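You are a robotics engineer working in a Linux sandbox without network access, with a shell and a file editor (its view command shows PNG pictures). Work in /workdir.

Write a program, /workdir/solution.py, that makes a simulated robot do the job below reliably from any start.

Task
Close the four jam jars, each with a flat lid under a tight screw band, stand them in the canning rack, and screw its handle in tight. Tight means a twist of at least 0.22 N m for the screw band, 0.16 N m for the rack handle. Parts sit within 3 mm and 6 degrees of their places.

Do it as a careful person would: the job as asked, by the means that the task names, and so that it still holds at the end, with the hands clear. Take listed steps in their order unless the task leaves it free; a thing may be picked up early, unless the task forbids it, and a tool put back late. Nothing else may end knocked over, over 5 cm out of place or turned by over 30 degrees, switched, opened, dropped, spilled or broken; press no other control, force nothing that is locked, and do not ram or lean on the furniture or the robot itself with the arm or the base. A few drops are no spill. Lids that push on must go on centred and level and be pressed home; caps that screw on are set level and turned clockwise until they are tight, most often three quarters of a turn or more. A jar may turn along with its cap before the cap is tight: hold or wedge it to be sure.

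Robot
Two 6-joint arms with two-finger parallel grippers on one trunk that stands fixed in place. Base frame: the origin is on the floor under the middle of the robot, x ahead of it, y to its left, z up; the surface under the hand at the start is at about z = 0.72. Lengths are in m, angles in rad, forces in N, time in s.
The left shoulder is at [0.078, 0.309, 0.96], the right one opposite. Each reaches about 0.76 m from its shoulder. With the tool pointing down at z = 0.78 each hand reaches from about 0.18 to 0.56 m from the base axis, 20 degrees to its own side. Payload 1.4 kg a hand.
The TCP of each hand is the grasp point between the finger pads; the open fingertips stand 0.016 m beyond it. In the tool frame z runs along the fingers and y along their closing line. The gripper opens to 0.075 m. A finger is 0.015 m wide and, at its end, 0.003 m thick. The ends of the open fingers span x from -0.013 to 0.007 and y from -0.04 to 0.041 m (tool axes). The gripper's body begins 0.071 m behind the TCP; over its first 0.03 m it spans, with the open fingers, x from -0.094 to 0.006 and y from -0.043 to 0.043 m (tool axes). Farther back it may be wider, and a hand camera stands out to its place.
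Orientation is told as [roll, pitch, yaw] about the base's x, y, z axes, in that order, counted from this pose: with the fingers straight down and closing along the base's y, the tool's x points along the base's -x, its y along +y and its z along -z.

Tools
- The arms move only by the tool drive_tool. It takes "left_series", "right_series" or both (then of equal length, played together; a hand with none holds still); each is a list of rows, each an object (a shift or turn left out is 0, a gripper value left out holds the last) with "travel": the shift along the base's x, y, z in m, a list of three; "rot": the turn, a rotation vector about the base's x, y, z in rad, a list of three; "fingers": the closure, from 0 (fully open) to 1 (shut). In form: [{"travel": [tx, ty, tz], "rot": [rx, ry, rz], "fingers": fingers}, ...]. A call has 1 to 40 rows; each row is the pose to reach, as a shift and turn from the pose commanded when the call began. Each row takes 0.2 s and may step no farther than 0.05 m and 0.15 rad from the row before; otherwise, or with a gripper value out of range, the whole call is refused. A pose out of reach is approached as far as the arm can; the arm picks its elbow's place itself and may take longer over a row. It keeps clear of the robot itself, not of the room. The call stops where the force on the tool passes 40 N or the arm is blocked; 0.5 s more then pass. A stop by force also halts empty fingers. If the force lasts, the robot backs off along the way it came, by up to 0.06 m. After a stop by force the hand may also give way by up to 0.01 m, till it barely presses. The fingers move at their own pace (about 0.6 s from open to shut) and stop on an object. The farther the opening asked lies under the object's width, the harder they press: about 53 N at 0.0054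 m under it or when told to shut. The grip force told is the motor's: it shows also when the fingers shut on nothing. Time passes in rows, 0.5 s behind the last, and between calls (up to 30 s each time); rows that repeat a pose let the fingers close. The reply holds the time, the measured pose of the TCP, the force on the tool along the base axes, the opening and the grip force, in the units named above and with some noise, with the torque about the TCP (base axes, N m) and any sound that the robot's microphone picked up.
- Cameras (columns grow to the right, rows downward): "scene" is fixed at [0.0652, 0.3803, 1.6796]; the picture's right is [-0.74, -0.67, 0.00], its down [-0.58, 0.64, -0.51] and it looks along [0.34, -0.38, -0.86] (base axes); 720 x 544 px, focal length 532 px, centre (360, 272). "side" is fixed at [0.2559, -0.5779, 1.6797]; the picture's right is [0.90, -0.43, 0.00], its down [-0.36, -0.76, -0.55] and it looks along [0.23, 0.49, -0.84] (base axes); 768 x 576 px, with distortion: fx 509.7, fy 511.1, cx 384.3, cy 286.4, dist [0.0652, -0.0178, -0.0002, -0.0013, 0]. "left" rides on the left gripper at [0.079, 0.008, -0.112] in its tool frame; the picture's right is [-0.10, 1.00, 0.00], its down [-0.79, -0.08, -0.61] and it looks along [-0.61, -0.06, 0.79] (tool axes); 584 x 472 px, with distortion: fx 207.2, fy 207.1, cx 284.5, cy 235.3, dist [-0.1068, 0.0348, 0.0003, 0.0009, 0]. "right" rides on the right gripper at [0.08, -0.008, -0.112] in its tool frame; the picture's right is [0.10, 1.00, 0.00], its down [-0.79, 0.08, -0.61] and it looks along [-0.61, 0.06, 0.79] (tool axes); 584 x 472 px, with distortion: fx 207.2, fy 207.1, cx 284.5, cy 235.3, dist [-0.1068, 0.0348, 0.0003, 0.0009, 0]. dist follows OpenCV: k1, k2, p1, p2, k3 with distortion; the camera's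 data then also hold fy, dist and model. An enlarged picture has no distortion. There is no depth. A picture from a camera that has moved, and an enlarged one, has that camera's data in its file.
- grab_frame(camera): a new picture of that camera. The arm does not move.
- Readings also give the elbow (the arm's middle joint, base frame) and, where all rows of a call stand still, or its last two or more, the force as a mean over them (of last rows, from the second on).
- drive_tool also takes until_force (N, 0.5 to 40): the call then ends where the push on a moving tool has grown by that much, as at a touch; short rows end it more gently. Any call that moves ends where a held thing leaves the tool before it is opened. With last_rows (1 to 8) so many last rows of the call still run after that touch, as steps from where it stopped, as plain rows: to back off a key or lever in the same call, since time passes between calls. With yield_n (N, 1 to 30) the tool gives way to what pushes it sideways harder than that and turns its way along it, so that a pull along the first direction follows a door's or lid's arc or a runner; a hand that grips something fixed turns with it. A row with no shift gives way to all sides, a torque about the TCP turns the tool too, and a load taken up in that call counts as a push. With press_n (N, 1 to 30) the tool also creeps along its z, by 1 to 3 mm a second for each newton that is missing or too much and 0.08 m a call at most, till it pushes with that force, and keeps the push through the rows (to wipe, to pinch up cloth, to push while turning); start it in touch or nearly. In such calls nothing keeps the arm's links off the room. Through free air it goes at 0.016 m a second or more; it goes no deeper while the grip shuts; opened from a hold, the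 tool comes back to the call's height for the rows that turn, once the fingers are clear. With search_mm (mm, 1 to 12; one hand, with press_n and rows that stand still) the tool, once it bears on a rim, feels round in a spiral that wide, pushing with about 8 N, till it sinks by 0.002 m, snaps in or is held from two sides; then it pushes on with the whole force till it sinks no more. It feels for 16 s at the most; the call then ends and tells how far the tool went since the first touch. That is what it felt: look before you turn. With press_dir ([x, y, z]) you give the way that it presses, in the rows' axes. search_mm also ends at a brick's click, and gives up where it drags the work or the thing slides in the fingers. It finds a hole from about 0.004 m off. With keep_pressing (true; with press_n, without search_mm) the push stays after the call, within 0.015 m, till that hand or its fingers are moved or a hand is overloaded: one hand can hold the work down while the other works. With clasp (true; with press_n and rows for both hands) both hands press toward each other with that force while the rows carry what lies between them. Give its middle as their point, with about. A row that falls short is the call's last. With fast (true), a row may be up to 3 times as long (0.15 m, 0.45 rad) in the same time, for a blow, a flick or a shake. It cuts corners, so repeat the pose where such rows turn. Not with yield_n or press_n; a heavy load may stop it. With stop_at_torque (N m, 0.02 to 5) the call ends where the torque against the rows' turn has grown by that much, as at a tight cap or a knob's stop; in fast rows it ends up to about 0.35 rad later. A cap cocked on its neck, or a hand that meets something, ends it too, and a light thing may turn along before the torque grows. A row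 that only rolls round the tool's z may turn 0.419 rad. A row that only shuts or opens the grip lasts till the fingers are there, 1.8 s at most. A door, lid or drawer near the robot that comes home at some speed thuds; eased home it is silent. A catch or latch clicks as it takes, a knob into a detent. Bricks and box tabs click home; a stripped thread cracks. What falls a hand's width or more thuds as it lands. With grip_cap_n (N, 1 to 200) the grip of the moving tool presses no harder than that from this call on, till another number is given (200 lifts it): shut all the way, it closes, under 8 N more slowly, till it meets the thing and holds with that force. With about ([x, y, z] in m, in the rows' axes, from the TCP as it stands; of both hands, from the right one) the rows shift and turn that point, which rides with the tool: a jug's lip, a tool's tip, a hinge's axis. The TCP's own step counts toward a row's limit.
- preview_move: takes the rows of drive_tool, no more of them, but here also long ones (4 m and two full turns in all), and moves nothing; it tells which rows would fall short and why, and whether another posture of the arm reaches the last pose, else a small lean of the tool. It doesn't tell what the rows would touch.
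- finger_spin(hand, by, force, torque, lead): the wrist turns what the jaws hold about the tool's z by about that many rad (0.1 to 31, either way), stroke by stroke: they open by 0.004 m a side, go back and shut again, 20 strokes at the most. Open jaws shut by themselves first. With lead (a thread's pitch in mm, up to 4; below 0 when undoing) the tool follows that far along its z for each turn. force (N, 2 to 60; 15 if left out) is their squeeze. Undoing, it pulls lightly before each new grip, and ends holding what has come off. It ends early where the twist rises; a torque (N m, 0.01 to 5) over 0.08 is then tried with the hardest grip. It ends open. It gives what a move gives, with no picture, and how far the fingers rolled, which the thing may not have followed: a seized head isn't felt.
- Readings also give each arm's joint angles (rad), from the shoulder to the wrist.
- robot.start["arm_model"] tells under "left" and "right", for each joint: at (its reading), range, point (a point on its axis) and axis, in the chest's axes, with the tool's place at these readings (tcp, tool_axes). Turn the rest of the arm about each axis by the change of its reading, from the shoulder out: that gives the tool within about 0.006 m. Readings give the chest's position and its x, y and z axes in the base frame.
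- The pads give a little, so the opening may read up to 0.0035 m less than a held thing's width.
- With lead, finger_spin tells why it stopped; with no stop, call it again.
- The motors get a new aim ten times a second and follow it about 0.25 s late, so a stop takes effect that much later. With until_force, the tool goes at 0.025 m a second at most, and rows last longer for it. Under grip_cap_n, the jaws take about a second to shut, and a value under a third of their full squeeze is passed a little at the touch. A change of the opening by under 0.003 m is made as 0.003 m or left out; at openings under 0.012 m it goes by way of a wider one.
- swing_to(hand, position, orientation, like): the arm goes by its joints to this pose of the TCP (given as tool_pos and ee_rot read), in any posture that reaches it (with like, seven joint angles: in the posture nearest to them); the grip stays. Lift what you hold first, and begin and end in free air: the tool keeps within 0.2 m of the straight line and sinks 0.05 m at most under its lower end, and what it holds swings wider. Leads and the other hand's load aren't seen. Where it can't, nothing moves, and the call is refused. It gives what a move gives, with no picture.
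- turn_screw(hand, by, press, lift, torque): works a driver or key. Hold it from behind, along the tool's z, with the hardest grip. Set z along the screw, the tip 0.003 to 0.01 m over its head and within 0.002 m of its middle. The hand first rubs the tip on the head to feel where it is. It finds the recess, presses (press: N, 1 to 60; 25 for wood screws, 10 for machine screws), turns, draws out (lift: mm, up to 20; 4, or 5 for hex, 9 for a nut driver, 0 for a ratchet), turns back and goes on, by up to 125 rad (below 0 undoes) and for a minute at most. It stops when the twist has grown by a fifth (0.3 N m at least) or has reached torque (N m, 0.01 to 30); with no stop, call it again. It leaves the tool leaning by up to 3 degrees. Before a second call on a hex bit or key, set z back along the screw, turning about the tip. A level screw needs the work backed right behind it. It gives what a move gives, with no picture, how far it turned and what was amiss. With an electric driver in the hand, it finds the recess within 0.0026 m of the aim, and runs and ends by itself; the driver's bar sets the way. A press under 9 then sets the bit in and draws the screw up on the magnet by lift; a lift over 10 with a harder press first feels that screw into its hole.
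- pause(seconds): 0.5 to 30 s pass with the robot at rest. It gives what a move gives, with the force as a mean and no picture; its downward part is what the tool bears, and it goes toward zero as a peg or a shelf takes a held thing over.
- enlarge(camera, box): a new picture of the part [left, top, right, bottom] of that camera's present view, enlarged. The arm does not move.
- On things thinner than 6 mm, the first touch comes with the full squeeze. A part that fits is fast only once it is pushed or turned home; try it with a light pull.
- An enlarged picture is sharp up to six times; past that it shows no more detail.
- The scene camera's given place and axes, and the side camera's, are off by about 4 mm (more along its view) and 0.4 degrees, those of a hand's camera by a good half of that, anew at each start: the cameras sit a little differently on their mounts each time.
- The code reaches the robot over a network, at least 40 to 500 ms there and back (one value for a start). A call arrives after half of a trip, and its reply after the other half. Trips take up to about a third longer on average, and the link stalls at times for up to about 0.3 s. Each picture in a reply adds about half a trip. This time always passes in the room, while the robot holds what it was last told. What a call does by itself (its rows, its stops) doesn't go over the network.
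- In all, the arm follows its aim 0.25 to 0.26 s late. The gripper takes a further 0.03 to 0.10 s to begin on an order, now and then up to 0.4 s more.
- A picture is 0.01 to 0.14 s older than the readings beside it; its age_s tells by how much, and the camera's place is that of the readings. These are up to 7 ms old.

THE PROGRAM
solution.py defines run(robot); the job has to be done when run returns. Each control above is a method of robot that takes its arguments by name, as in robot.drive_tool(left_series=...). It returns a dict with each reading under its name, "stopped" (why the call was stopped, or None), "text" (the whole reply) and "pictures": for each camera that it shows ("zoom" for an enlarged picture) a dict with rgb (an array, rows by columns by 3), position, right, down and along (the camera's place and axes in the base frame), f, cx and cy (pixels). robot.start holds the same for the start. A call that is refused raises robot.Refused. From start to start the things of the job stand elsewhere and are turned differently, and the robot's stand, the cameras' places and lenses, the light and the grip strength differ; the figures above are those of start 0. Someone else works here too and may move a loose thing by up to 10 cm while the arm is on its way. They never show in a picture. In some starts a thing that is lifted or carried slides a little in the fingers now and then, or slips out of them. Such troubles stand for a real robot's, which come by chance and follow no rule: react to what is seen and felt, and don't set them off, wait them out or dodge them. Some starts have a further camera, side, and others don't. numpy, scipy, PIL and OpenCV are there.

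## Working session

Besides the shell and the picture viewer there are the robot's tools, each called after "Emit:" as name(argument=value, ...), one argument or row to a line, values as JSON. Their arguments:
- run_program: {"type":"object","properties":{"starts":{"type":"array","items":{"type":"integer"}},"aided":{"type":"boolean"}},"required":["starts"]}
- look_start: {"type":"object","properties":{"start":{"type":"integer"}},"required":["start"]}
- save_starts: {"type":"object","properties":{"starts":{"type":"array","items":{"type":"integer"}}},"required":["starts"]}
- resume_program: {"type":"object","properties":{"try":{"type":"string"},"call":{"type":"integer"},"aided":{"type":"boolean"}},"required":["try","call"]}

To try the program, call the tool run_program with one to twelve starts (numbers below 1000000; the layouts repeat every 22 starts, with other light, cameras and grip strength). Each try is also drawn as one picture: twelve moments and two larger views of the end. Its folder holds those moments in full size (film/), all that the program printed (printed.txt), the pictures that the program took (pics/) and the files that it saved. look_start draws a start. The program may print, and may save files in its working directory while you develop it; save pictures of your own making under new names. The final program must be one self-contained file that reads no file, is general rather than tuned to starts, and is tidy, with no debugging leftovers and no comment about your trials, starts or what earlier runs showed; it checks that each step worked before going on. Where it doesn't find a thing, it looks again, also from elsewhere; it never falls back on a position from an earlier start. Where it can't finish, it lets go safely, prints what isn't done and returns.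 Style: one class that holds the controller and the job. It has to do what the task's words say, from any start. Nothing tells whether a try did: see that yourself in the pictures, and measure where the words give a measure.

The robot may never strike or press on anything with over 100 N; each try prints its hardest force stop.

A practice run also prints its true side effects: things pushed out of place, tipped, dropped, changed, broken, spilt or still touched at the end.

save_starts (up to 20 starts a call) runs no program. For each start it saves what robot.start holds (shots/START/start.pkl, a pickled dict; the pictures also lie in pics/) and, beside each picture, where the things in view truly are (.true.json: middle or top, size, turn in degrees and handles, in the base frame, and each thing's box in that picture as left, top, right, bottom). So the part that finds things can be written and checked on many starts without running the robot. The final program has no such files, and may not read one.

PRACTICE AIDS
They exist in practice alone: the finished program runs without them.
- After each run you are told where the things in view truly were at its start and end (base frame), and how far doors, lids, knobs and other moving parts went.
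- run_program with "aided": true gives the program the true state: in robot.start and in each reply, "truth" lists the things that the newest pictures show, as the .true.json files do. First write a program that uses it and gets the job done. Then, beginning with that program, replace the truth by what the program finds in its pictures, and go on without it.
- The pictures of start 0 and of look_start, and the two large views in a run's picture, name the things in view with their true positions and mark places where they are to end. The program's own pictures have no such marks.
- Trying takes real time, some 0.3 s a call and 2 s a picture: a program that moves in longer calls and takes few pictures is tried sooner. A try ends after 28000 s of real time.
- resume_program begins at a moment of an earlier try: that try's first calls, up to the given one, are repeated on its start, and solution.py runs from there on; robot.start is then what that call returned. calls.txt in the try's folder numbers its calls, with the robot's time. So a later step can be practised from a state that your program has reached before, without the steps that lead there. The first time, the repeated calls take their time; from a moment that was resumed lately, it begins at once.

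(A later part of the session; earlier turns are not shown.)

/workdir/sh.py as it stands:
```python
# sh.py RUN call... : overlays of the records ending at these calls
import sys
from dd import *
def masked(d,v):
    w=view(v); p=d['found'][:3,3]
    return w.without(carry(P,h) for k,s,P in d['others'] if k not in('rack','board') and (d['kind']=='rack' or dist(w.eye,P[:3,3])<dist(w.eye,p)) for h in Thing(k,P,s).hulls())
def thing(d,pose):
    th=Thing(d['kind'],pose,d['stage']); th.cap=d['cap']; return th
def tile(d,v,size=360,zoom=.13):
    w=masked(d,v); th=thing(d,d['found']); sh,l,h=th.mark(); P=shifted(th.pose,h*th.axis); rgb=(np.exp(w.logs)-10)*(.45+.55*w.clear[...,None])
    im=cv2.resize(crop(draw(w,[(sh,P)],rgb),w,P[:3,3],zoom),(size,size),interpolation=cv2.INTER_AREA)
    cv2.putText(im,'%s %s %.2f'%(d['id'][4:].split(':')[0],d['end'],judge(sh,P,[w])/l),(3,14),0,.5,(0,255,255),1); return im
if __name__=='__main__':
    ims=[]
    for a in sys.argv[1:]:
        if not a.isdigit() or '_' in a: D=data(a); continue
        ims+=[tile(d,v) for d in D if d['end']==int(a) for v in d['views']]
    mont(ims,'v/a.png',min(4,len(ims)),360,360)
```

```bash
cd /workdir && cat src/j_job.py; cat ex/base.py ex/go.py b.sh
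```

```text
    # ---- the job

    def worker(self, thing):
        """The arm that turns an upright thing best, and its longest stroke."""
        strokes = [(arm, self.strokes(arm, thing)[1]) for arm in self.arms]
        return max(strokes, key=lambda found: found[1] - 3 * dist(found[0].shoulder, thing.place))

    def side_for(self, jar):
        """The side to close a jar on: two go to each, as the lids do."""
        return 1 if sum(other.place[1] > jar.place[1] for other in self.parts("jar")) < 2 else -1

    def on_bench(self, jar):
        x, y, z = jar.place
        placed = z < 0.761 and 0.26 < x < 0.41 and (jar.stage > BARE or self.side_for(jar) * (y + 0.04) > 0.1)
        return jar.upright and placed and self.worker(jar)[1] > 2.0

    def bench(self, jar):
        """Stands a jar where it can be worked on from above."""
        places, free = self.free_spots(jar)
        side = self.side_for(jar)
        aside = side * (places[:, 1] + 0.04)
        merit = np.minimum(free, 0.08) - 0.2 * np.abs(places[:, 0] - 0.32) - 0.08 * np.abs(aside - 0.26) - (aside < 0.115)
        goal = frame(places[np.argmax(merit)] + (TABLE_Z + 0.033) * UP, np.eye(3))
        arm = self.fetch([jar], goal)
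        if arm:
            self.put(arm, goal)

    def cover(self, jar):
        """Lays the next part on a jar: first a lid, then a band."""
        kind, seat = ("lid", LID_SEAT) if jar.stage == BARE else ("band", BAND_START)
        goal, parts = shifted(jar.pose, (seat + 0.0075) * UP), self.parts(kind)
        if not parts:
            raise Trouble(f"no {kind} is seen")
        part = min(parts, key=lambda part: dist(part.place, goal[:3, 3]))
        if part in self.obstacles() and dist(part.place, goal[:3, 3]) < 0.03:
            arm = self.worker(jar)[0]
            self.park(self.other(arm))
            self.stow(arm)
            self.square(arm, jar, part)
        else:
            beside = [part for part in parts if (part.place[1] + 0.04) * (jar.place[1] + 0.04) > 0]
            in_hand = [part for part in parts if part not in self.obstacles()]
            arm = self.fetch(in_hand or (self.troubles < 2 and beside) or parts, goal, jar)
            if not arm:
                return
            if kind == "band":
                self.thread(arm, jar)
            else:
                self.hover(arm, shifted(self.bring(arm, goal, 0.0, jar), (0.0095 - arm.pinch.depth) * UP))
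            part = self.release(arm, arm.pinch.width + 0.014)
        for squeezes in range(4):
            self.sight(part, arm)
            off = part.place - jar.place - seat * UP
            if dist(off[:2]) < 0.0018 and off[2] < 0.003 and between(part.axis, UP) < 0.08:
                self.things.remove(part)
                jar.stage, jar.cap = jar.stage + 1, seat
                return
            if dist(off[:2]) > 0.009 or squeezes == 3:
                raise Trouble(f"the {kind} doesn't sit on its jar")
            self.square(arm, jar, part)

    def thread(self, arm, jar):
        """Sets the band in the hand on a jar's thread: tilted, its low side catches the neck, then it is levelled."""
        for _ in range(4):
            goal = shifted(self.bring(arm, shifted(jar.pose, (BAND_START + 0.0075) * UP), 0.002, jar), -0.0075 * UP)
            plans = []
            for way in unit((goal @ inverse(arm.grip))[:3, 0] * [1, 1, 0]) * [[1], [-1]]:
                level = shifted(goal, 0.0015 * UP - 0.0025 * way)
                tilted = turned(level, 0.26 * np.cross(UP, way), level[:3, 3] + 0.0263 * way - 0.007 * UP)
                ease = self.ease(arm, tilted @ inverse(arm.grip), arm.gap, self.obstacles(jar))
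                plans.append((min(ease, 0.6), way, tilted, level))
            _, way, tilted, level = max(plans, key=first)
            start, grip = shifted(tilted, 0.006 * way + 0.012 * UP), arm.grip
            self.guide(arm, [start], 0.3)
            self.settle(arm, start @ inverse(grip), grip[:3, 3], (0.0012, 0.0012, 0.0012))
            self.guide(arm, [shifted(tilted, 0.006 * way), tilted, level, shifted(goal, -0.001 * way - 0.002 * UP)], 0.1)
            self.check_grip(arm)
            band = arm.pose @ arm.grip
            if band[2, 3] < goal[2, 3] + 0.0013 and between(grip[:3, 2], arm.grip[:3, 2]) < 0.08:
                return self.guide(arm, [shifted(band, max(goal[2, 3] - band[2, 3], 0) * UP)], 0.1)
            self.guide(arm, [shifted(band, 0.015 * UP)], 0.1)
        raise Trouble("the band doesn't go over the jar's neck")

    def square(self, arm, jar, part):
        """Centres a lid or a band by squeezing it together with the glass under it, which is as wide."""
        pinch = part.pinch._replace(height=0.012 if part.kind == "band" else 0.026, depth=0.012, tilt=0.3)
        hands = jar.pose @ grips(pinch).reshape(-1, 4, 4)
        ease = self.ease(arm, hands, OPEN, self.obstacles(jar, part))
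        along = np.abs(hands[:, :2, 1] @ unit(part.place[:2] - jar.place[:2]))
        hand = hands[np.argmax(np.where(ease > 0, 0.3 * ease + along - 2 * hands[:, 2, 2], -np.inf))]
        self.travel(arm, shifted(hand, 0.05 * UP), OPEN)
        self.glide(arm, hand, 0.25)
        self.settle(arm, hand, (0, 0, 0), (0.0015, 0.0015, 0.0015))
        self.fingers(arm, 0, 7)
        closing = arm.pose[:3, 1] * [1, 1, 0]
        jar.pose = shifted(jar.pose, closing * (closing @ (arm.place - jar.place)))
        part.pose = shifted(part.pose, closing * (closing @ (arm.place - part.place)))
        self.fingers(arm, OPEN)
        self.glide(arm, shifted(hand, 0.05 * UP))

    def screw_on(self, jar):
        """Runs the band down its thread, then tightens it while the other hand holds the glass."""
        arm = self.worker(jar)[0]
        self.stow(self.other(arm))
        for _ in range(9):
            stroke = self.regrip(arm, jar)
            if jar.screwed > BAND_TURN and jar.cap < BAND_SEAT + 0.004:
                return self.tighten(arm, jar)
            stroke = min(stroke, max(BAND_TURN - jar.screwed + 0.1, 1.0))
            self.turn(arm, jar.place, stroke, 11)
            jar.screwed += stroke
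        raise Trouble("the band doesn't go down its thread")

    def tighten(self, arm, jar):
        """Lifts a jar by its band, takes the glass with the other hand and twists the two against each other."""
        spot, helper, back = jar.pose, self.other(arm), frame(-0.06 * UP, np.eye(3))
        hand, side = self.meeting(arm)
        self.travel(arm, hand)
        self.check_grip(arm)
        self.travel(helper, side @ back, OPEN)
        side = arm.pose @ inverse(hand) @ side
        try:
            self.glide(helper, side, 0.25)
            self.settle(helper, side, (0, 0, 0), (0.002, 0.002, 0.002))
            self.fingers(helper, 0)
            twist = self.strain(arm, BAND_TWIST) if abs(helper.gap - PINCH["jar"].width) < 0.004 else 0.0
        finally:
            self.relax(arm)
            self.fingers(helper, OPEN)
            self.glide(helper, helper.pose @ back)
        self.park(helper)
        jar.tight = twist > 0.33
        if jar.tight:
            arm.grip, jar.cap = arm.grip @ frame((jar.cap - BAND_SEAT) * UP, np.eye(3)), BAND_SEAT
        else:
            jar.screwed = BAND_TURN - np.pi
        self.put(arm, spot)

    def rack_jar(self, jars):
        """Stands one of the jars in the farthest free ring."""
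        seats = [self.rack.pose @ frame(ring + 0.033 * UP, np.eye(3)) for ring in RINGS]
        standing = [jar for jar in self.parts("jar") if jar not in jars]
        free = [seat for seat in seats if all(dist(seat[:3, 3], jar.place) > 0.03 for jar in standing)]
        goal = max(free, key=lambda seat: seat[0, 3])
        arm = self.fetch(jars, goal, self.rack)
        if arm:
            goal = self.insert(arm, self.bring(arm, goal, 0.035, self.rack), 0.035, 0.009)
            self.guide(arm, [shifted(goal, -0.001 * UP)], 0.15)
            self.sight(self.release(arm), arm)

    def racked(self, jar):
        off = carry(self.rack.pose, RINGS + 0.033 * UP) - jar.place
        return jar.upright and np.linalg.norm(off / [0.02, 0.02, 0.008], axis=1).min() < 1

    def mounted(self, handle):
        off = handle.place - self.rack.place - HANDLE_SEAT * UP
        centred_on_rack = dist(off / [0.012, 0.012, 0.012]) < 1 or handle.screwed > 2 * np.pi
        return handle in self.obstacles() and handle.upright and centred_on_rack

    def mount(self, handle):
        """Stands the handle on the rack's stud."""
        seat = shifted(self.rack.pose, HANDLE_START * UP)
        arm = self.fetch([handle], seat, self.rack)
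        if arm:
            self.stow(self.other(arm))
            seat = self.bring(arm, seat, 0.04)
            self.gauge(arm)
            self.insert(arm, seat, 0.015, 0.008)
            self.guide(arm, [shifted(arm.pose @ arm.grip, (seat - arm.pose @ arm.grip)[2, 3] * UP)], 0.1)
            self.release(arm).pose = seat

    def screw_in(self, handle):
        """Turns the handle down its thread, and on until it resists two short turns in a row."""
        arm = self.worker(handle)[0]
        for _ in range(24):
            stroke = self.regrip(arm, handle) - STEP
            stuck = self.turn(arm, handle.place, stroke, 12, 0.35)
            handle.tight = stuck and all(self.turn(arm, handle.place, 0.09, 12) for _ in range(2))
            handle.screwed += stroke
            height = max(HANDLE_START - HANDLE_PITCH * handle.screwed / (2 * np.pi), HANDLE_SEAT)
            self.release(arm).pose = frame(np.r_[handle.place[:2], RACK_Z + height], np.eye(3))
            if handle.tight:
                return self.sight(handle, arm)
        raise Trouble("the handle doesn't get tight")

    def undone(self):
        """What is still to do, in words."""
        jars, handles = self.parts("jar"), self.parts("handle")
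        closed, racked = sum(jar.tight for jar in jars), sum(self.racked(jar) for jar in jars)
        fast = any(handle.tight and self.mounted(handle) for handle in handles)
        return [words for words, left in ((f"{4 - closed} jars aren't closed tight", closed < 4),
                                          (f"{4 - racked} jars aren't in the rack", racked < 4),
                                          ("the handle isn't screwed in tight", not fast)) if left]

    def steps_left(self):
        """The steps that may be taken next, each with its thing, the most fitting first."""
        jars = sorted(self.parts("jar"), key=lambda jar: (not jar.upright, jar.place[0]))
        open_jars = [jar for jar in jars if not jar.tight]
        ready = sorted(filter(self.on_bench, open_jars), key=lambda jar: -jar.stage)
        loose = [jar for jar in jars if not self.racked(jar)]
        if open_jars:
            held = [arm.held.kind for arm in self.arms if arm.held]
            return ([(self.cover, jar) for jar in ready if ("lid", "band", None)[jar.stage] in held]
                    + [(self.bench, jar) for jar in open_jars if jar not in ready]
                    + [(self.screw_on if jar.stage == BANDED else self.cover, jar) for jar in ready])
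        if self.missing("jar"):
            raise Trouble("a jar isn't seen")
        if loose:
            return [(self.rack_jar, loose)]
        if self.missing("handle"):
            raise Trouble("the handle isn't seen")
        return [(self.screw_in if self.mounted(handle) else self.mount, handle) for handle in self.parts("handle")]

    def next_step(self):
        """Takes the first step that is within reach."""
        *steps, (last, thing) = self.steps_left()
        for step, other in steps:
            with suppress(OutOfReach):
                return step(other)
        return last(thing)

    def recover(self):
        """Takes the hands clear after a step that failed; what is being carried stays in them."""
        for arm in self.arms:
            self.relax(arm)
            self.call("pause", seconds=0.5)
            if arm.held and abs(arm.gap - arm.pinch.width) > 0.004:
                arm.held.pose = arm.pose @ arm.grip
                self.lose(arm.held)
                arm.held = None
            if arm.held and dist((arm.pose @ arm.grip)[:3, 3], arm.held.place) < 0.01:
                self.release(arm)
            elif arm.place[2] < 0.88:
                if not arm.held:
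                    self.fingers(arm, OPEN if arm.gap > 0.02 else 0.05)
                self.rise(arm, 0.04)
        for arm in self.arms:
            self.park(arm)

    def work(self):
        """Does the job, and takes it up again after each step that fails; tells what is left undone."""
        steps = 0
        while self.troubles < 8 and steps < 150:
            try:
                self.recover()
                if not all(arm.ready for arm in self.arms):
                    self.prepare()
                self.survey()
                if not self.undone():
                    return []
                while self.undone() and steps < 150:
                    steps += 1
                    self.next_step()
                    self.troubles, self.leeway = 0, LEEWAY
            except (Trouble, self.robot.Refused) as trouble:
                print("Trying again:", trouble)
                self.troubles += 1
                if isinstance(trouble, OutOfReach):
                    self.leeway = min(self.leeway + 0.001, 0.004)
                    for thing in trouble.things:
                        if not thing.tight:
                            self.lose(thing, doubt=True)
        self.let_go()
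        return self.undone()

    def let_go(self):
        """Puts down what the hands still hold and takes them clear."""
        for arm in self.arms:
            for step in (self.stow, self.set_down, self.relax, partial(self.rise, height=0.04), self.park):
                try:
                    step(arm)
                except (Trouble, self.robot.Refused) as trouble:
                    print("While letting go:", trouble)


def run(robot):
    undone = Canner(robot).work()
    print("Not done: " + "; ".join(undone) if undone else "Done.")


import pickle, time, traceback
_match = Thing.match
def _m(self, *a, **k):
    r = _match(self, *a, **k); Thing.last = max(getattr(Thing, 'last', 0), r[1]); return r
Thing.match = _m
def mm(v): return ' '.join('%.1f' % x for x in np.asarray(v)*1e3)
class X(Canner):
    """The real program, with a log of what it sees beside the truth."""
    def __init__(self, robot):
        self.log, self.data, self.shots, self.f, self.notes = [], [], [], open('log.txt', 'w'), []
        super().__init__(Counter(robot))
    off = np.zeros(3)
    def say(self, *a): print(self.robot.calls, *a, file=self.f, flush=True)
    def note(self, s): self.say('!!', s); self.notes.append('%d %s' % (self.robot.calls, s))
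    def call(self, control, **a):
        r = super().call(control, **a); self.clock = r['clock']
        self.log.append((control, {k: v[-1] if 'series' in k else v for k, v in a.items()}, r['stopped'], r['text'], [(x.joints.copy(), x.pose, x.force, x.torque, x.gap, x.command) for x in self.arms], self.robot.calls))
        if r['stopped']: self.say('   stop', r['stopped'][:70])
        return r
    def look(self, source, place, size, bare=False):
        v = super().look(source, place, size, bare)
        if v: self.shots.append(dict(index=self.robot.zooms-1, call=self.robot.calls, pose=v.pose, name=getattr(source, 'name', source), hulls=[h for a in self.arms for h in a.hulls()[:3 if a is source else None]]))
        return v
    def tr(self, kind, place):
        k = 'canning' if kind == 'rack' else kind; T = [t for t in self.robot.seen if 'size' in t and k in t['name'] and ('board' in t['name']) == (k == 'board')]
        return min(T, key=lambda t: dist(t['centre'], place)) if T else None
    def versus(self, th, pose):
        t = self.tr(th.kind, pose[:3, 3])
        if not t: return '?'
        d = pose[:3, 3]-t['centre']-self.off; s = 'err ' + mm(d[:2] if th.kind in ('rack', 'board') else d)
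        if t['tilt'] or pose[2, 2] < .9995: s += ' tilt %.0f/%d' % (np.degrees(between(pose[:3, 2], UP)), t['tilt'])
        for k in ('lid', 'band')[:th.stage] if th.kind == 'jar' else ('jar',) if th.kind in ('lid', 'band') else ('rack',) if th.kind == 'handle' else ():
            o = self.tr(k, t['centre'])
            if o and dist(o['centre'], t['centre']) < .08: s += ' | %s %s' % (k, mm(np.subtract(o['centre'], t['centre']))) + ' t%d' % o['tilt']*(o['tilt'] > 0)
        return s
    def record(self, tag, th, arm, guess):
        others = [(o.kind, o.stage, self.pose_of(o)) for o in self.things if o is not th]
        self.data.append(dict(tag=tag, kind=th and th.kind, stage=th and th.stage, views=self.shots, tool=arm and arm.pose, gap=arm and arm.gap, held=arm and arm.held and (arm.held.kind, arm.grip), guess=guess, found=th and self.pose_of(th), cap=th and th.cap, others=others, T=self.robot.seen, call=self.robot.calls))
    def fresh(self): self.shots, self.robot.seen, Thing.last = [], [], 0
    def sight(self, th, arm):
        self.fresh(); g = th.pose
        try: super().sight(th, arm)
        finally: self.record('sight', th, arm, g); self.say('   sight', th.kind, th.stage or '', '%.1f' % Thing.last, 'v%d' % len(self.shots), 'moved', mm(th.place-g[:3, 3]), 'cap %.1f' % (th.cap*1e3)*(th.stage == 2), self.versus(th, th.pose))
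    def check_grip(self, arm):
        self.fresh(); g = arm.grip; th = arm.held
        try: super().check_grip(arm)
        finally: self.record('held', th, arm, arm.pose @ g); self.say('   grip', th.kind, th.stage or '', '%.1f' % Thing.last, 'slid', mm((arm.grip-g)[:3, 3]), '%.1fdeg' % np.degrees(between(g[:3, 2], arm.grip[:3, 2])), self.versus(th, arm.pose @ arm.grip))
    def survey(self):
        self.fresh(); t0 = time.process_time(); old = list(self.things); super().survey(); self.record('survey', None, None, None)
        self.say('survey', len(self.shots), 'views %ds' % (time.process_time()-t0), 'missing', [self.missing(k) for k in LOOSE])
        off = self.off[:2]
        for th in self.things:
            t = self.tr(th.kind, th.place)
            if th.kind != 'pedestal' and th.kind != 'board' and th not in old and len(old) > 3 or th.kind not in ('board', 'pedestal') and t and dist(t['centre'][:2]+off, th.place[:2]) > .008: self.say('   ', 'new' if th not in old else 'old', th.kind, th.stage or '', th.place.round(3), self.versus(th, self.pose_of(th)))
    def prepare(self):
        self.fresh(); super().prepare(); self.say('prepared', self.versus(self.rack, self.rack.pose), [(len(a.sightings), a.calibrate().max().round(1)) for a in self.arms]); t = self.tr('rack', self.rack.place); self.off = (self.rack.place-t['centre'])*[1, 1, 0] if t else self.off
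    def strain(self, arm, twist):
        P = arm.pose; T = super().strain(arm, twist); o = self.other(arm); ax = (arm.pose @ arm.grip)[:3, 2]
        self.say('   strain %.0fdeg %.2f %.2f' % (np.degrees(rotvec(arm.pose[:3, :3] @ P[:3, :3].T) @ ax), T, o.torque @ ax)); return T
    def lag(self, arm, q):
        r = Canner.lag(arm, q); self.lags.append('%.1f' % np.degrees(r)); return r
    def turn(self, arm, seat, by, *a):
        P = arm.pose; self.lags = []; r = super().turn(arm, seat, by, *a); self.say('   turn %.0f' % np.degrees(by), r, 'tilt %.0f' % np.degrees(between(P[:3, 2], -UP)), ' '.join(self.lags), 'T %.2f' % arm.torque[2]); return r
    def gauge(self, arm):
        self.fresh(); g = arm.grip; th = arm.held
        try: super().gauge(arm)
        finally:
            self.record('gauge', th, arm, arm.pose @ g); H, R, P = self.tr('handle', arm.place), self.tr('rack', arm.place), arm.pose @ arm.grip
            self.say('   gauge v%d' % len(self.shots), 'foot moved', mm(carry(P, th.foot)-carry(arm.pose @ g, th.foot)), 'tilt %.1f/%s' % (np.degrees(between(P[:3, 2], UP)), H and H['tilt']), 'relerr', H and R and mm(P[:3, 3]-self.rack.place*[1, 1, 0]-H['centre']+np.multiply(R['centre'], [1, 1, 0])))
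    def settle(self, arm, pose, point, within):
        n = self.robot.calls; r = super().settle(arm, pose, point, within); self.settles.append((self.robot.calls-n, r, within[0], arm.load))
        if self.robot.calls-n > 5 or r > .003: self.say('   settle', self.robot.calls-n, '%.1f' % (r*1e3), arm.place.round(2))
        return r
    settles = []
    def thread(self, arm, jar):
        n = self.robot.calls
        try: super().thread(arm, jar)
        finally: self.say('   thread %d calls' % (self.robot.calls-n), mm((arm.pose @ arm.grip)[:3, 3]-jar.place))
    def grasp(self, arm, th, hand):
        try: super().grasp(arm, th, hand)
        finally: self.say('   grasp', arm.name, th.kind, th.place.round(3), 'gap %.1f' % (arm.gap*1e3), 'lean %.0f' % np.degrees(between(hand[:3, 2], -UP)), 'to axis %.0f' % np.degrees(np.arctan2(*-(inverse(hand) @ th.pose)[[0, 2], 2])))
    def insert(self, arm, goal, rise, sink, *a):
        n = len(self.log)
        try: return super().insert(arm, goal, rise, sink, *a)
        finally: self.say('   insert', mm([((e[4][self.arms.index(arm)][1] @ arm.grip)[2, 3]-goal[2, 3]) for e in self.log[n:]]))
    def next_step(self):
        self.checkpoint(); self.say('step', self.clock, [(j.stage+j.tight) for j in self.parts('jar')])
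        try: super().next_step()
        except Trouble as e: self.note('%s @%s' % (str(e)[:50], '/'.join(f.name for f in traceback.extract_tb(e.__traceback__)[2:] if f.name not in ('move', 'glide'))[:60])); raise
    def save(self):
        pickle.dump(dict(log=self.log, settles=self.settles), open('state.pkl', 'wb')); pickle.dump(self.data, open('data.pkl', 'wb'))
    def checkpoint(self, name=None):
        pickle.dump(dict(calls=self.robot.calls, arms=[{**a.__dict__, 'pinch': a.pinch and tuple(a.pinch), 'held': a.held and self.things.index(a.held)} for a in self.arms], scene=self.scene, off=self.off,
            things=[t.__dict__ for t in self.things], cameras={k: {**c, 'rgb': np.zeros(c['rgb'].shape[:2]+(0,))} for k, c in self.cameras.items()}), open('ck_%s.pkl' % (name or '%04d' % self.robot.calls), 'wb'))
    def restore(self, path):
        d = pickle.load(open(path, 'rb')); self.cameras = d['cameras']; self.off = d.get('off', self.off); self.scene = d['scene'] if 'scene' in d else d['fixed']['scene'] @ camera_pose(self.cameras['scene']); self.things = [Thing(None, None) for t in d['things']]; self.robot.calls = d['calls']; self.clock = 0
        for t, v in zip(self.things, d['things']):
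            t.__dict__.update(v)
            if t.stage == 3: t.stage, t.tight, t.cap = BANDED, True, BAND_SEAT
        self.rack = self.parts('rack')[0]; self.arms = [Arm('left', 1), Arm('right', -1)]
        for a, v in zip(self.arms, d['arms']):
            a.__dict__.update(v); a.pinch = a.pinch and Pinch(*a.pinch); a.held = None if a.held is None else self.things[a.held]; a.ready = True
    def go(self):
        import io, contextlib
        try:
            with contextlib.redirect_stdout(io.StringIO()) as out: left = self.work()
            print('LEFT', left, 'calls', self.robot.calls, 'cpu %d' % time.process_time(), 'troubles', out.getvalue().count('\n'), '; '.join(n.split('@')[0] for n in self.notes[:6]))
        finally: self.save()

class Counter:
    def __init__(s, robot): s.r = robot; s.calls = s.zooms = 0; s.seen = []; s.start = robot.start if 'left' in robot.start.get('pictures', {}) else pickle.load(open('/workdir/shots/0/start.pkl', 'rb')); s.Refused = robot.Refused
    def __getattr__(s, k):
        def f(**a):
            r = getattr(s.r, k)(**a); s.calls += 1; s.zooms += k == 'enlarge'
            if k == 'enlarge': s.seen = [t for t in s.seen if t not in r.get('truth', [])]+r.get('truth', [])
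            return r
        return f

def run(robot): X(robot).go()
#!/bin/bash
cd /workdir; cat src/*.py ex/base.py ex/$1.py > solution.py; python3 -c "import solution"
```

```bash
cd /workdir && cat src/b_see.py src/c_shapes.py
```

```text
# ---------------------------------------------------------------- seeing

class View:
    """A distortion-free picture, its camera's pose and its colour features."""

    def __init__(self, picture, pose=None):
        self.pose = camera_pose(picture) if pose is None else pose
        self.f, self.middle = picture["f"], np.array([picture["cx"], picture["cy"]])
        self.logs = np.log(cv2.GaussianBlur(picture["rgb"].astype(np.float32), (0, 0), 0.7) + 10)
        self.size = np.array(self.logs.shape[1::-1])
        r, g, b = np.moveaxis(self.logs, -1, 0)
        red, gold = (r - g) - 0.5 * (g - b), (g - b) - 1.5 * (r - g)
        red, gold = (np.maximum(a - np.clip(np.median(a[::8, ::8]), -0.3, 0.4), 0) for a in (red, gold))
        self.features = np.dstack([np.log1p(3 * red), gold, b - r, (r + g + b) / 3])
        self.clear = np.zeros(self.logs.shape[:2], np.uint8)
        self.clear[2:-2, 2:-2] = 1

    @property
    def eye(self):
        return self.pose[:3, 3]

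    def project(self, points):
        """The pixel places and depths of points."""
        local = (points - self.eye) @ self.pose[:3, :3]
        depth = np.maximum(local[..., 2], 1e-3)
        return self.middle + self.f * local[..., :2] / depth[..., None], depth

    def rays(self, pixels):
        flat = (np.asarray(pixels, float) - self.middle) / self.f
        return unit(np.concatenate([flat, np.ones_like(flat[..., :1])], -1) @ self.pose[:3, :3].T)

    def shows(self, pixels):
        column, row = np.moveaxis(np.clip(pixels, 0, self.size - 1).astype(int), -1, 0)
        return self.clear[row, column] > 0

    def cover(self, points):
        """Leaves out what lies behind the convex body with these corners."""
        pixels, depths = self.project(points)
        if depths.min() > 0.01:
            cv2.fillConvexPoly(self.clear, cv2.convexHull(np.clip(pixels, -20000, 20000).astype(np.int32)), 0)

    def without(self, hulls):
        """A copy that leaves out what lies behind these convex bodies."""
        view = copy(self)
        view.clear = self.clear.copy()
        for hull in hulls:
            view.cover(hull)
        return view

    def read(self, image, pixels):
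        grid = (pixels - 0.5).astype(np.float32).reshape(-1, pixels.shape[-2], 2)
        values = cv2.remap(image, grid, None, cv2.INTER_LINEAR, borderMode=cv2.BORDER_REPLICATE)
        return values.reshape(pixels.shape[:-1] + (-1,))


def camera_pose(picture):
    axes = np.column_stack([picture["right"], picture["down"], picture["along"]])
    return frame(picture["position"], Rotation.from_matrix(axes).as_matrix())


def cue(red=0.0, gold=0.0, grey=0.0, light=0.0, any_step=0.0):
    """Weights that make the step in the features across an edge (inside less outside) about 1."""
    return np.array([red, gold, grey, light, any_step])


def sharpness(inside, outside):
    """How unlike two colours are, from 0 to 1."""
    step = np.linalg.norm(inside - outside, axis=-1)
    return step / (step + 0.25)


class Shape:
    """A round part: the outline of a stack of cylinders and the circles on their faces.

    cylinders: (radius, bottom, top, cue); circles: (radius, height, cue, weight);
    glass: cylinders that hide nothing, as (radius, bottom, top, cue, weight); jam: points within red jam.
    """

    enough = 0.7

    def __init__(self, cylinders, circles=(), glass=(), jam=(), pitch=0.004):
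        self.solids, self.jam = np.array([c[:3] for c in cylinders]), jam
        rows = []
        for r, low, high, colour, weight in [(*c, 1.0) for c in cylinders if c[3] is not None] + list(glass):
            rows += [(r, h, a, 0, 1, (low + high) / 2, weight, *colour)
                     for h in (low, high) for a in self.spread(r, pitch)]
            count = int((high - low) / pitch)
            rows += [(r, h, 0, side, 1, h, weight, *colour) for side in (-1, 1)
                     for h in low + (np.arange(count) + 0.5) * (high - low) / max(count, 1)]
        for r, h, colour, weight in circles:
            rows += [(r, h, a, 0, 0, h, weight, *colour) for a in self.spread(r, pitch)]
        rows = np.array(rows)
        self.r, self.h, self.angle, self.side, self.outline, self.core, self.weight = rows.T[:7]
        self.cues = rows[:, 7:]

    @staticmethod
    def spread(radius, pitch):
        count = max(8, int(2 * np.pi * radius / pitch))
        return (np.arange(count) + 0.5) * 2 * np.pi / count

    def edges(self, places, turns, eye):
        """For each pose: edge points, their outward directions across the line of sight, weights."""
        axis = turns[:, :, 2]
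        height = np.sum((eye - places) * axis, -1, keepdims=True)
        radial = eye - places - height * axis
        reach = np.linalg.norm(radial, axis=-1, keepdims=True) + 1e-9
        near = unit(radial + 1e-9 * turns[:, :, 0])
        angle = self.angle + self.side * np.arccos(np.minimum(self.r / reach, 1))
        cos, sin = np.cos(angle), np.sin(angle)
        local = np.stack([self.r * cos, self.r * sin, self.h + 0 * cos], -1)
        sight = np.stack([reach, 0 * reach, height], -1) - local
        along = np.where(self.side[:, None] == 0, np.stack([-sin, cos, 0 * cos], -1), UP)
        out = unit(np.cross(sight, along))
        out *= np.sign(np.sum(out * (local - self.core[:, None] * UP), -1, keepdims=True))
        weight = self.weight * ((self.side == 0) | (reach > self.r)) * ~self.hidden(local, sight)
        weight = weight * np.linalg.norm(np.cross(unit(sight), along), axis=-1)
        axes = np.stack([near, np.cross(axis, near), axis], 1)
        return places[:, None] + local @ axes, out @ axes, weight

    def hidden(self, local, sight):
        hidden = np.zeros(local.shape[:-1], bool)
        rise = np.where(np.abs(sight[..., 2]) < 1e-9, 1e-9, sight[..., 2])
        flat, run = local[..., :2], sight[..., :2]
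        nearest = -np.sum(flat * run, -1) / (np.sum(run * run, -1) + 1e-12)
        for r, low, high in self.solids:
            a, b = (low + 1e-4 - local[..., 2]) / rise, (high - 1e-4 - local[..., 2]) / rise
            start, end = np.minimum(a, b), np.maximum(a, b)
            start = np.where(self.outline > 0, start, np.maximum(start, 0))
            gap = np.linalg.norm(flat + run * np.clip(nearest, start, end)[..., None], axis=-1)
            hidden |= (start < end) & (gap < r - 5e-5)
        return hidden


class Pattern:
    """Edges that are fixed on a thing, given as outlines with the direction of their outside."""

    jam = ()

    def __init__(self, starts, ends, outs, colour, count=1, enough=0.7):
        starts, ends, self.enough = np.array(starts), np.array(ends), enough
        shares = (np.arange(count) + 0.5)[:, None, None] / count
        self.points = (starts + shares * (ends - starts)).reshape(-1, 3)
        self.alongs, self.outs = np.tile(ends - starts, (count, 1)), np.tile(outs, (count, 1))
        self.cues = np.tile(colour, (len(self.points), 1))

    def edges(self, places, turns, eye):
        axes = turns.transpose(0, 2, 1)
        points = places[:, None] + self.points @ axes
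        out = unit(np.cross(eye - points, self.alongs @ axes))
        out *= np.sign(np.sum(out * (self.outs @ axes), -1, keepdims=True))
        return points, out, np.ones(points.shape[:2])


def contrast(shape, places, turns, view, width):
    """How plainly the edges of each pose show (up to 1), and which share of them is in view."""
    points, out, weight = shape.edges(places, turns, view.eye)
    inner, outer = view.project(points - width * out)[0], view.project(points + width * out)[0]
    step = np.sum((view.read(view.features, inner) - view.read(view.features, outer)) * shape.cues[:, :4], -1)
    if shape.cues[:, 4].any():
        along = (outer - inner)[..., ::-1] * [0.5, -0.5]
        samples = [view.read(view.logs, pixels) for pixels in (inner, outer, inner - along, inner + along)]
        step += shape.cues[:, 4] * (sharpness(*samples[:2]) - sharpness(*samples[2:]))
    seen = weight * view.shows(inner) * view.shows(outer)
    total = seen.sum(-1) + 1e-9
    score = np.sum(seen * np.clip(step, -0.5, 1), -1) / total
    if len(shape.jam):
        pixels = view.project(places[:, None] + shape.jam @ turns.transpose(0, 2, 1))[0]
        red = np.clip((view.read(view.features, pixels)[..., :2] - [0.3, 0.15]) / [0.3, 0.1], 0, 1) @ [1, -3]
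        shown = view.shows(pixels)
        score *= np.clip((np.sum(red * shown, -1) + 0.5) / (0.2 * shown.sum(-1) + 0.5), 0, 1)
    return score, total / np.maximum(weight.sum(-1), 20)


def edge_equations(shape, pose, view, width):
    """Normal equations for the shift and turn that bring the shape's edges onto those seen."""
    points, out, weight = (a[0] for a in shape.edges(pose[None, :3, 3], pose[None, :3, :3], view.eye))
    keep = weight >= min(weight.max(), 1e-9)
    points, out, weight, cues = points[keep], out[keep], weight[keep], shape.cues[keep]
    width = max(width, 2.5 * dist(pose[:3, 3], view.eye) / view.f)
    offsets = np.linspace(-1.6, 1.6, 17) * width
    pixels = view.project(points[:, None] + offsets[:, None] * out[:, None])[0]
    level = np.sum(view.read(view.features, pixels) * cues[:, None, :4], -1)
    logs = view.read(view.logs, pixels)
    colours = np.exp(logs)
    drop = np.maximum(level[:, :-2] - level[:, 2:] + cues[:, 4:] * sharpness(logs[:, :-2], logs[:, 2:]), 0)
    drop *= np.exp(-0.5 * (offsets[1:-1] / width) ** 2)
    mass = drop * np.linalg.norm(colours[:, :-2] - colours[:, 2:], axis=-1) + 1e-9
    mass /= mass.sum(1, keepdims=True)
    miss = mass @ offsets[1:-1]
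    spread = mass @ offsets[1:-1] ** 2 - miss ** 2
    weight = weight * view.shows(pixels).all(1) * np.clip(2.5 * drop.max(1), 0, 1) ** 2
    weight = weight / (1 + (miss / (0.5 * width)) ** 2) / (spread + (0.3 * width) ** 2)
    rows = np.hstack([out, np.cross(points - pose[:3, 3], out)])
    return rows.T @ (weight[:, None] * rows), rows.T @ (weight * miss)


def fit(shape, pose, views, prior, slack, widths=(0.003, 0.002, 0.001, 0.0005)):
    """Draws a pose onto the edges in the views; slack is how far it may stray from the prior."""
    stiffness = np.diag(1 / np.square(slack))
    for width in np.repeat(widths, 3):
        normal = stiffness.copy()
        pull = stiffness @ np.r_[prior[:3, 3] - pose[:3, 3], rotvec(prior[:3, :3] @ pose[:3, :3].T)]
        for view in views:
            A, b = edge_equations(shape, pose, view, width)
            normal, pull = normal + A, pull + b
        step = np.linalg.solve(normal, pull)
        pose = frame(pose[:3, 3] + step[:3], rot(step[3:]) @ pose[:3, :3])
    return pose


def judge(shape, pose, views):
    """The contrast of one pose, as a mean over the views by how much of it each shows.

    As cameras disagree a little, each of several views may shift the pose by a few millimetres.
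    """
    found = []
    for view in views:
        own = fit(shape, pose, [view], pose, [0.0004] * 3 + [1e-3] * 3, (0.002, 0.0007)) if len(views) > 1 else pose
        width = max(0.001, 1.5 * dist(pose[:3, 3], view.eye) / view.f)
        found.append(contrast(shape, own[None, :3, 3], own[None, :3, :3], view, width))
    score, share = np.array(found)[..., 0].T
    return float(score @ share / max(share.sum(), shape.enough))


def scatter(pose, slack, count):
    """Poses drawn at random round one."""
    noise = np.random.default_rng(count).uniform(-1, 1, (count, 6)) * slack
    noise[0] = 0
    return pose[:3, 3] + noise[:, :3], rot(noise[:, 3:]) @ pose[:3, :3]


def search(shape, places, turns, views, slack, width=0.003, tries=4, stay=0.0):
    """Refines the most promising of many poses; gives the best one and its contrast.

    With stay, the first pose is expected: each metre away from it counts as so much less contrast.
    """
    scores = np.where(np.arange(len(places)), 0, stay)
    for view in views:
        score, share = contrast(shape, places, turns, view, width)
        scores = scores + score * np.minimum(1, share / shape.enough)
    starts = [frame(places[i], turns[i]) for i in np.argsort(-scores)[:tries]]
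    poses = [fit(shape, start, views, start, slack, np.geomspace(width, 0.0005, 4)) for start in starts]
    found = [(pose, judge(shape, pose, views)) for pose in poses]
    return max(found, key=lambda item: item[1] - stay * dist(item[0][:3, 3], places[0]))


JAM, BRASS, STEEL = cue(red=1.0, gold=1.5, light=-0.7, any_step=0.8), cue(gold=1.8), cue(grey=2.5)
HOLE, KNOB, EDGE = cue(grey=-0.8, light=-0.6), cue(grey=1.4, light=-0.45), cue(any_step=1.0)
METAL, OPENING, BLACK = 0.6 * STEEL + EDGE, 0.5 * HOLE + EDGE, cue(grey=0.7, light=-0.7) + EDGE / 2
JAM_BODY = [(0.0256, -0.027, 0.0148, JAM), (0.0235, 0.0148, 0.0172, None), (0.0214, 0.0172, 0.025, JAM)]
GLASS = (0.0277, -0.031, 0.0155, cue(red=0.4, light=-0.6) + EDGE, 0.4)
FILLING = 0.02 * heading(2.4 * np.arange(40)) + np.linspace(-0.023, 0.012, 40)[:, None] * UP
JAR = Shape(JAM_BODY, [(0.0256, -0.027, 2 * EDGE, 1.0), (0.0215, 0.025, cue(red=0.6) + 1.6 * EDGE, 1.5),
                       (0.024, 0.033, 2.5 * EDGE, 1.0)], [GLASS], FILLING)
BANDED_JAR = Shape([*JAM_BODY, (0.028, 0.023, 0.037, METAL)], [(0.0209, 0.037, OPENING, 1.0)], [GLASS], FILLING)
LID = Shape([(0.02465, 0.0, 0.0007, None)], [(0.0206, 0.002, EDGE, 0.7), (0.01905, 0.0007, EDGE, 0.7)],
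            [(0.02465, 0.0007, 0.002, BRASS + 0.7 * EDGE, 1.0)], pitch=0.003)
BAND = Shape([(0.0275, -0.007, 0.007, None)], [(0.02666, 0.007, METAL, 0.7), (0.0209, 0.007, OPENING, 1.0)],
             pitch=0.003)
HANDLE = Shape([(0.0077, -0.051, -0.036, METAL), (0.0038, -0.036, 0.025, METAL), (0.0149, 0.029, 0.045, BLACK),
                (0.011, 0.045, 0.051, BLACK)], pitch=0.003)
PLATE = Shape([(0.098, -0.004, 0.0, STEEL)], pitch=0.012)
HOLE_PLACES = np.vstack([r * heading(np.arange(n) * 2 * np.pi / n)
                         for r, n in ((0.026, 8), (0.046, 16), (0.066, 20), (0.085, 28))])
HOLE_RIM = np.tile(heading(np.arange(6) * np.pi / 3), (len(HOLE_PLACES), 1))
HOLE_EDGES = np.repeat(HOLE_PLACES, 6, 0) + 0.003 * HOLE_RIM
HOLES = Pattern(HOLE_EDGES - 1e-4 * np.cross(UP, HOLE_RIM), HOLE_EDGES + 1e-4 * np.cross(UP, HOLE_RIM),
                HOLE_RIM, cue(light=-0.9), enough=0.15)
BOARD_HALF, SIDES = np.array([0.14, 0.135, 0.008]), heading(np.arange(4) * np.pi / 2)


def board_outline(near_sides, colour):
    """The edges of a board's top, and the lower edges of those sides that face the camera."""
    outs = np.vstack([SIDES, near_sides])
    middles = outs + np.where(np.arange(len(outs)) < 4, 1, -1)[:, None] * UP
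    return Pattern(*((middles + 0.9 * end * np.cross(UP, outs)) * BOARD_HALF for end in (-1, 1)), outs, colour, 12)


def finger_outline(gap):
    """The edges of both fingertips as the hand's own camera sees them, in the tool's frame."""
    line = np.array([(-17.5, 0, 3), (-4, 0, 15), (6, 0, 15), (6, 2.5, 15), (6, 4.7, 3), (6, 7, -10)]) / 1000
    line[:, 1] += gap / 2
    outs = np.array([(0, -1, 0), (0, -1, 0), (0, 0, 1), (0, 1, 0), (0, 1, 0)])
    starts, ends, outs = (np.vstack([a, a * [1, -1, 1]]) for a in (line[:-1], line[1:], outs))
    return Pattern(starts, ends, outs, KNOB, count=8)


def fit_rack(views, guess, shift, turn, yaw):
    """The rack's pose near a guess: first by its plate's rim, then by the pattern of its holes."""
    slack = np.array([shift, shift, shift, turn, turn, 1e-4])
    pose, _ = search(PLATE, *scatter(guess, slack, 800), views, slack, width=0.008, tries=2)
    fine = [0.002, 0.002, 0.001, 0.01, 0.01, yaw]
    return search(HOLES, *scatter(pose, fine, 300), views, slack + [0, 0, 0, 0, 0, 0.05], tries=2)
```

```bash
cd /workdir
cp -r src src_c11; grep -n "Arm.room\|\.room(" src/*.py | wc -l; cat ed.py; cat mock.py | head -80; cat t69.py t75.py
```

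```text
7
def sub(f,a,b,n=1):
    f=f if '/' in f else 'src/'+[g for g in __import__('os').listdir('src') if g.startswith(f)][0]
    s=open(f).read(); assert a in s,(f,a); open(f,'w').write(s.replace(a,b) if n==0 else s.replace(a,b,n))
def cut(f,a,b,new):
    f=f if '/' in f else 'src/'+[g for g in __import__('os').listdir('src') if g.startswith(f)][0]
    s=open(f).read(); i=s.index(a); j=s.index(b,i+1) if b else len(s); open(f,'w').write(s[:i]+new+s[j:])
# kinematic stand-in for the robot: catches crashes and refused calls; no pictures
import sys,numpy as np,importlib,dev
import solution as S
class Refused(Exception): pass
class Mock:
    Refused=Refused; mock=True
    def __init__(s,n):
        s.start=dev.start(n); s.T={}
        for k in (n,n%22,n%22+22):
            if k<40:
                for t in dev.truth(k):
                    if not any(o['name']==t['name'] and S.dist(o['centre'],t['centre'])<.02 for o in s.T.values()): s.T[len(s.T)]=t
        s.arm={h:S.Arm(h,d) for h,d in(('left',1),('right',-1))}; s.P={}; s.gap={}; s.held={}; s.clock=0; s.n=0
        for h,a in s.arm.items(): a.read(s.start); s.P[h]=a.forward(a.joints); s.gap[h]=.075
    def bend(s,h):
        f=sys._getframe(2)
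        while f and 'bends' not in f.f_locals: f=f.f_back
        return f.f_locals['bends'][-1] if f else s.b.get(h,0)
    b={}
    def true(s,h): a=s.arm[h]; return a.pose_at(a.backward(s.P[h]))
    def reply(s,stopped=None):
        r=dict(stopped=stopped,text='',clock=s.clock,pictures={}); s.n+=1
        for h,P in s.P.items():
            r.update({h+'_joint angles':np.insert(S.Arm(h,1 if h=='left' else -1).backward(P),2,0),h+'_tool_pos':P[:3,3],h+'_ee_rot':S.Rotation.from_matrix(P[:3,:3]@S.DOWN).as_euler('xyz'),h+'_finger_gap':s.gap[h],h+'_ft_force':[0.,0,0],h+'_ft_torque':[0.,0,0],h+'_gripper_force':0})
        return r
    def drive_tool(s,left_series=None,right_series=None,**o):
        for h,rows in(('left',left_series),('right',right_series)):
            if not rows: continue
            assert 1<=len(rows)<=40; P0=s.P[h]; prev=P0; a=s.arm[h]; q=a.backward(P0); s.cmd=getattr(s,'cmd',{}); C0=s.cmd.get(h,P0); prev=C0
            for r in rows:
                C=S.frame(C0[:3,3]+r.get('travel',0),S.rot(r.get('rot',[0.,0,0]))@C0[:3,:3])
                if S.dist(C[:3,3],prev[:3,3])>.05 or S.dist(S.rotvec(C[:3,:3]@prev[:3,:3].T))>.15: raise Refused('step')
                prev=C; c=a.backward(C)
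                if a.room(c)<0: print('OUT OF REACH',c.round(2))
                c=c-s.bend(h); q=np.clip(q,c-S.JOINT_DRAG,c+S.JOINT_DRAG); s.P[h]=a.forward(q); s.clock+=.2
                if 'fingers' in r: s.gap[h]=.075*(1-r['fingers']) or s.width
            s.b={**s.b,h:(lambda: s.bend(h))()}; s.cmd[h]=C; s.clock+=.5
        return s.reply()
    def pause(s,seconds): return s.reply()
    def grab_frame(s,camera): return dict(s.reply(),truth=[dict(t,centre=list(t['centre'])) for t in s.T.values()])
    def enlarge(s,camera,box):
        p=dict(s.start['pictures'][camera]); return dict(pictures={'zoom':p})
from solution import *
class M(Canner):
    def T(s): return s.robot.grab_frame('scene')['truth']
    def conv(s,t):
        k='board' if 'board' in t['name'] else 'rack' if 'canning' in t['name'] else [k for k in LOOSE if k in t['name']][0]
        p=np.array(t['centre'],float); y=np.radians(t['yaw'])
        if k=='board': p[2]=.728; y+=np.pi/2
        if k=='rack': p[2]=RACK_Z
        for (x0,y0),b in {(.708,-.469):185,(.575,-.563):220,(.714,.245):5,(.757,-.403):-2,(.631,-.427):43,(.543,-.515):-78,(.732,.141):8,(.613,-.533):-95,(.536,-.419):-25,(.72,-.319):0,(.767,-.405):-2}.items():
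            if dist(p[:2],(x0,y0))<.004: y=np.radians(b+90)
        p[0]+=s.DX
        return Thing(k,frame(p,rot(y*UP) if t['tilt']<2 else rot(np.radians(t['tilt'])*heading(np.float64(y)))))
    def prepare(s):
        s.things=[s.conv(t) for t in s.T()]; s.rack=s.parts('rack')[0]
        for t in s.things:
            if t.kind in LOOSE and t.axis[2]<.999 and (t.kind=='band' or s.edge):
                b=min(s.parts('board'),key=lambda b:dist(b.place,t.place)); d=unit((t.place-b.place)*[1,1,0]); t.pose=frame(t.place,rot(between(t.axis,UP)*np.cross(UP,d)))
        for a in s.arms: a.ready=True
    edge=False; DX=float(__import__("os").environ.get("DX",0))
    def survey(s):
        for l in s.parts('lid')*(not s.parts('pedestal')): s.things.append(Thing('pedestal',l.pose))
        for b in s.parts('board'): s.glance(min(s.arms,key=lambda a:dist(a.shoulder,b.place)),b.place)
    def look(s,*a,**k): pass
    def sight(s,th,arm):
        if th.kind in('lid','band'):
            for j in s.parts('jar'):
                if dist(j.place[:2],th.place[:2])<.01 and th.place[2]>.78: th.pose=frame(j.place+(.033 if th.kind=='lid' else .036)*UP,np.eye(3))
        if th.screwed>BAND_TURN: th.cap=BAND_SEAT
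    def check_grip(s,arm): pass
    def strain(s,*a): super().strain(*a); return 1
    def gauge(s,arm):
        L=Thing.locate; F=Thing.follow; Thing.locate=lambda *a: True; Thing.follow=lambda t,p,*a:(p,2); s.look_at=lambda *a: type('V',(),dict(pose=np.eye(4)))(); t=s.travel; s.eyes=[]
        s.travel=lambda a,p,*k:(s.eyes.append((p@a.eye)[:3,3]-carry(arm.pose@arm.grip,arm.held.foot)),t(a,p,*k))
        super().gauge(arm); s.travel=t; Thing.locate=L; Thing.follow=F
        print(arm.name,'gauge',[(round(np.degrees(np.arctan2(e[1],e[0]))),round(np.degrees(np.arcsin(unit(e)[2]))),round(dist(e),2)) for e in s.eyes[:-1]],end=' ')
    def turn(s,arm,*a,**o):
        super().turn(arm,*a,**o); s.h=getattr(s,'h',0)+(arm.held.kind=='handle'); arm.held.kind=='handle' and s.h==1 and print('stroke %.0f'%np.degrees(a[1]),end=' '); return s.h>1
    def grasp(s,arm,th,hand):
import sys,time
from sh import *
for r,c in [('029_start114',259),('029_start114',786),('029_start114',1003),('029_start127',273),('029_start127',852),('029_start129',571)][int(sys.argv[1])::2]:
    D=data(r); i=[i for i,d in enumerate(D) if d['tag']=='survey' and d['end']>c][0]; d=D[i]; old=D[i-1]['others']
    V=[view(v) for v in d['views']]; known=[Thing(k,P,s) for k,s,P in d['others'] if k!='jar' or any(dist(P[:3,3],Q[:3,3])<.02 for _,_,Q in old)]
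    V=[v.without(carry(t.pose,h) for t in known if t.kind in LOOSE for h in t.hulls()) for v in V]
    print(r,c,d['end'],len(V),[(np.round(t['centre'],3).tolist(),t['tilt']) for t in d['T'] if 'jam jar' in t['name'] and 'board' not in t['name'] and min(dist(k.place,t['centre']) for k in known if k.kind=='jar')>.02])
    for f in FORMS[:4]:
        t0=time.time(); F=sorted(find(f,V,known,4),key=first,reverse=True)
        print('  ',f.stage,f.height,'%ds'%(time.time()-t0),' | '.join('%.2f %s %s'%(p,t.place.round(3),t.axis.round(1)) for p,t in F if p>.8))
from sh import *
import sys
SH={'old':BANDED_JAR}
SH['bottom']=Shape([*JAM_BODY,(0.028,0.023,0.037,METAL)],[(0.0256,-0.027,2*EDGE,1.0),(0.0209,0.037,OPENING,1.0)],[GLASS],FILLING)
SH['b2']=Shape([*JAM_BODY,(0.028,0.023,0.037,METAL+EDGE/2)],[(0.0256,-0.027,2*EDGE,1.0),(0.028,0.023,STEEL/2+2*EDGE,1.0),(0.0209,0.037,OPENING+EDGE,1.0)],[GLASS],FILLING)
SH['jar']=JAR
for r,c,P,tag,V,O in pickle.load(open('lying.pkl','rb')):
    V=[view(v).without(carry(Q,h) for k,s,Q in O if k in LOOSE and dist(Q[:3,3],P[:3,3])>.03 for h in Thing(k,Q,s).hulls()) for v in V]; V=best_views(V,P[:3,3]); s=''
    if not V: continue
    for k,sh in SH.items():
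        sl=np.array([.007,.007,.0005,1e-4,1e-4,.1]); a,b=(search(sh,*scatter(Q,sl*1.3,200),V,sl)[1]/.3 for Q in (P,P@frame(np.zeros(3),DOWN))); s+=' | %s %.2f/%.2f'%(k,a,b)
    print(r[5:].replace('_start','/'),c,tag[:3],len(V),s)
```

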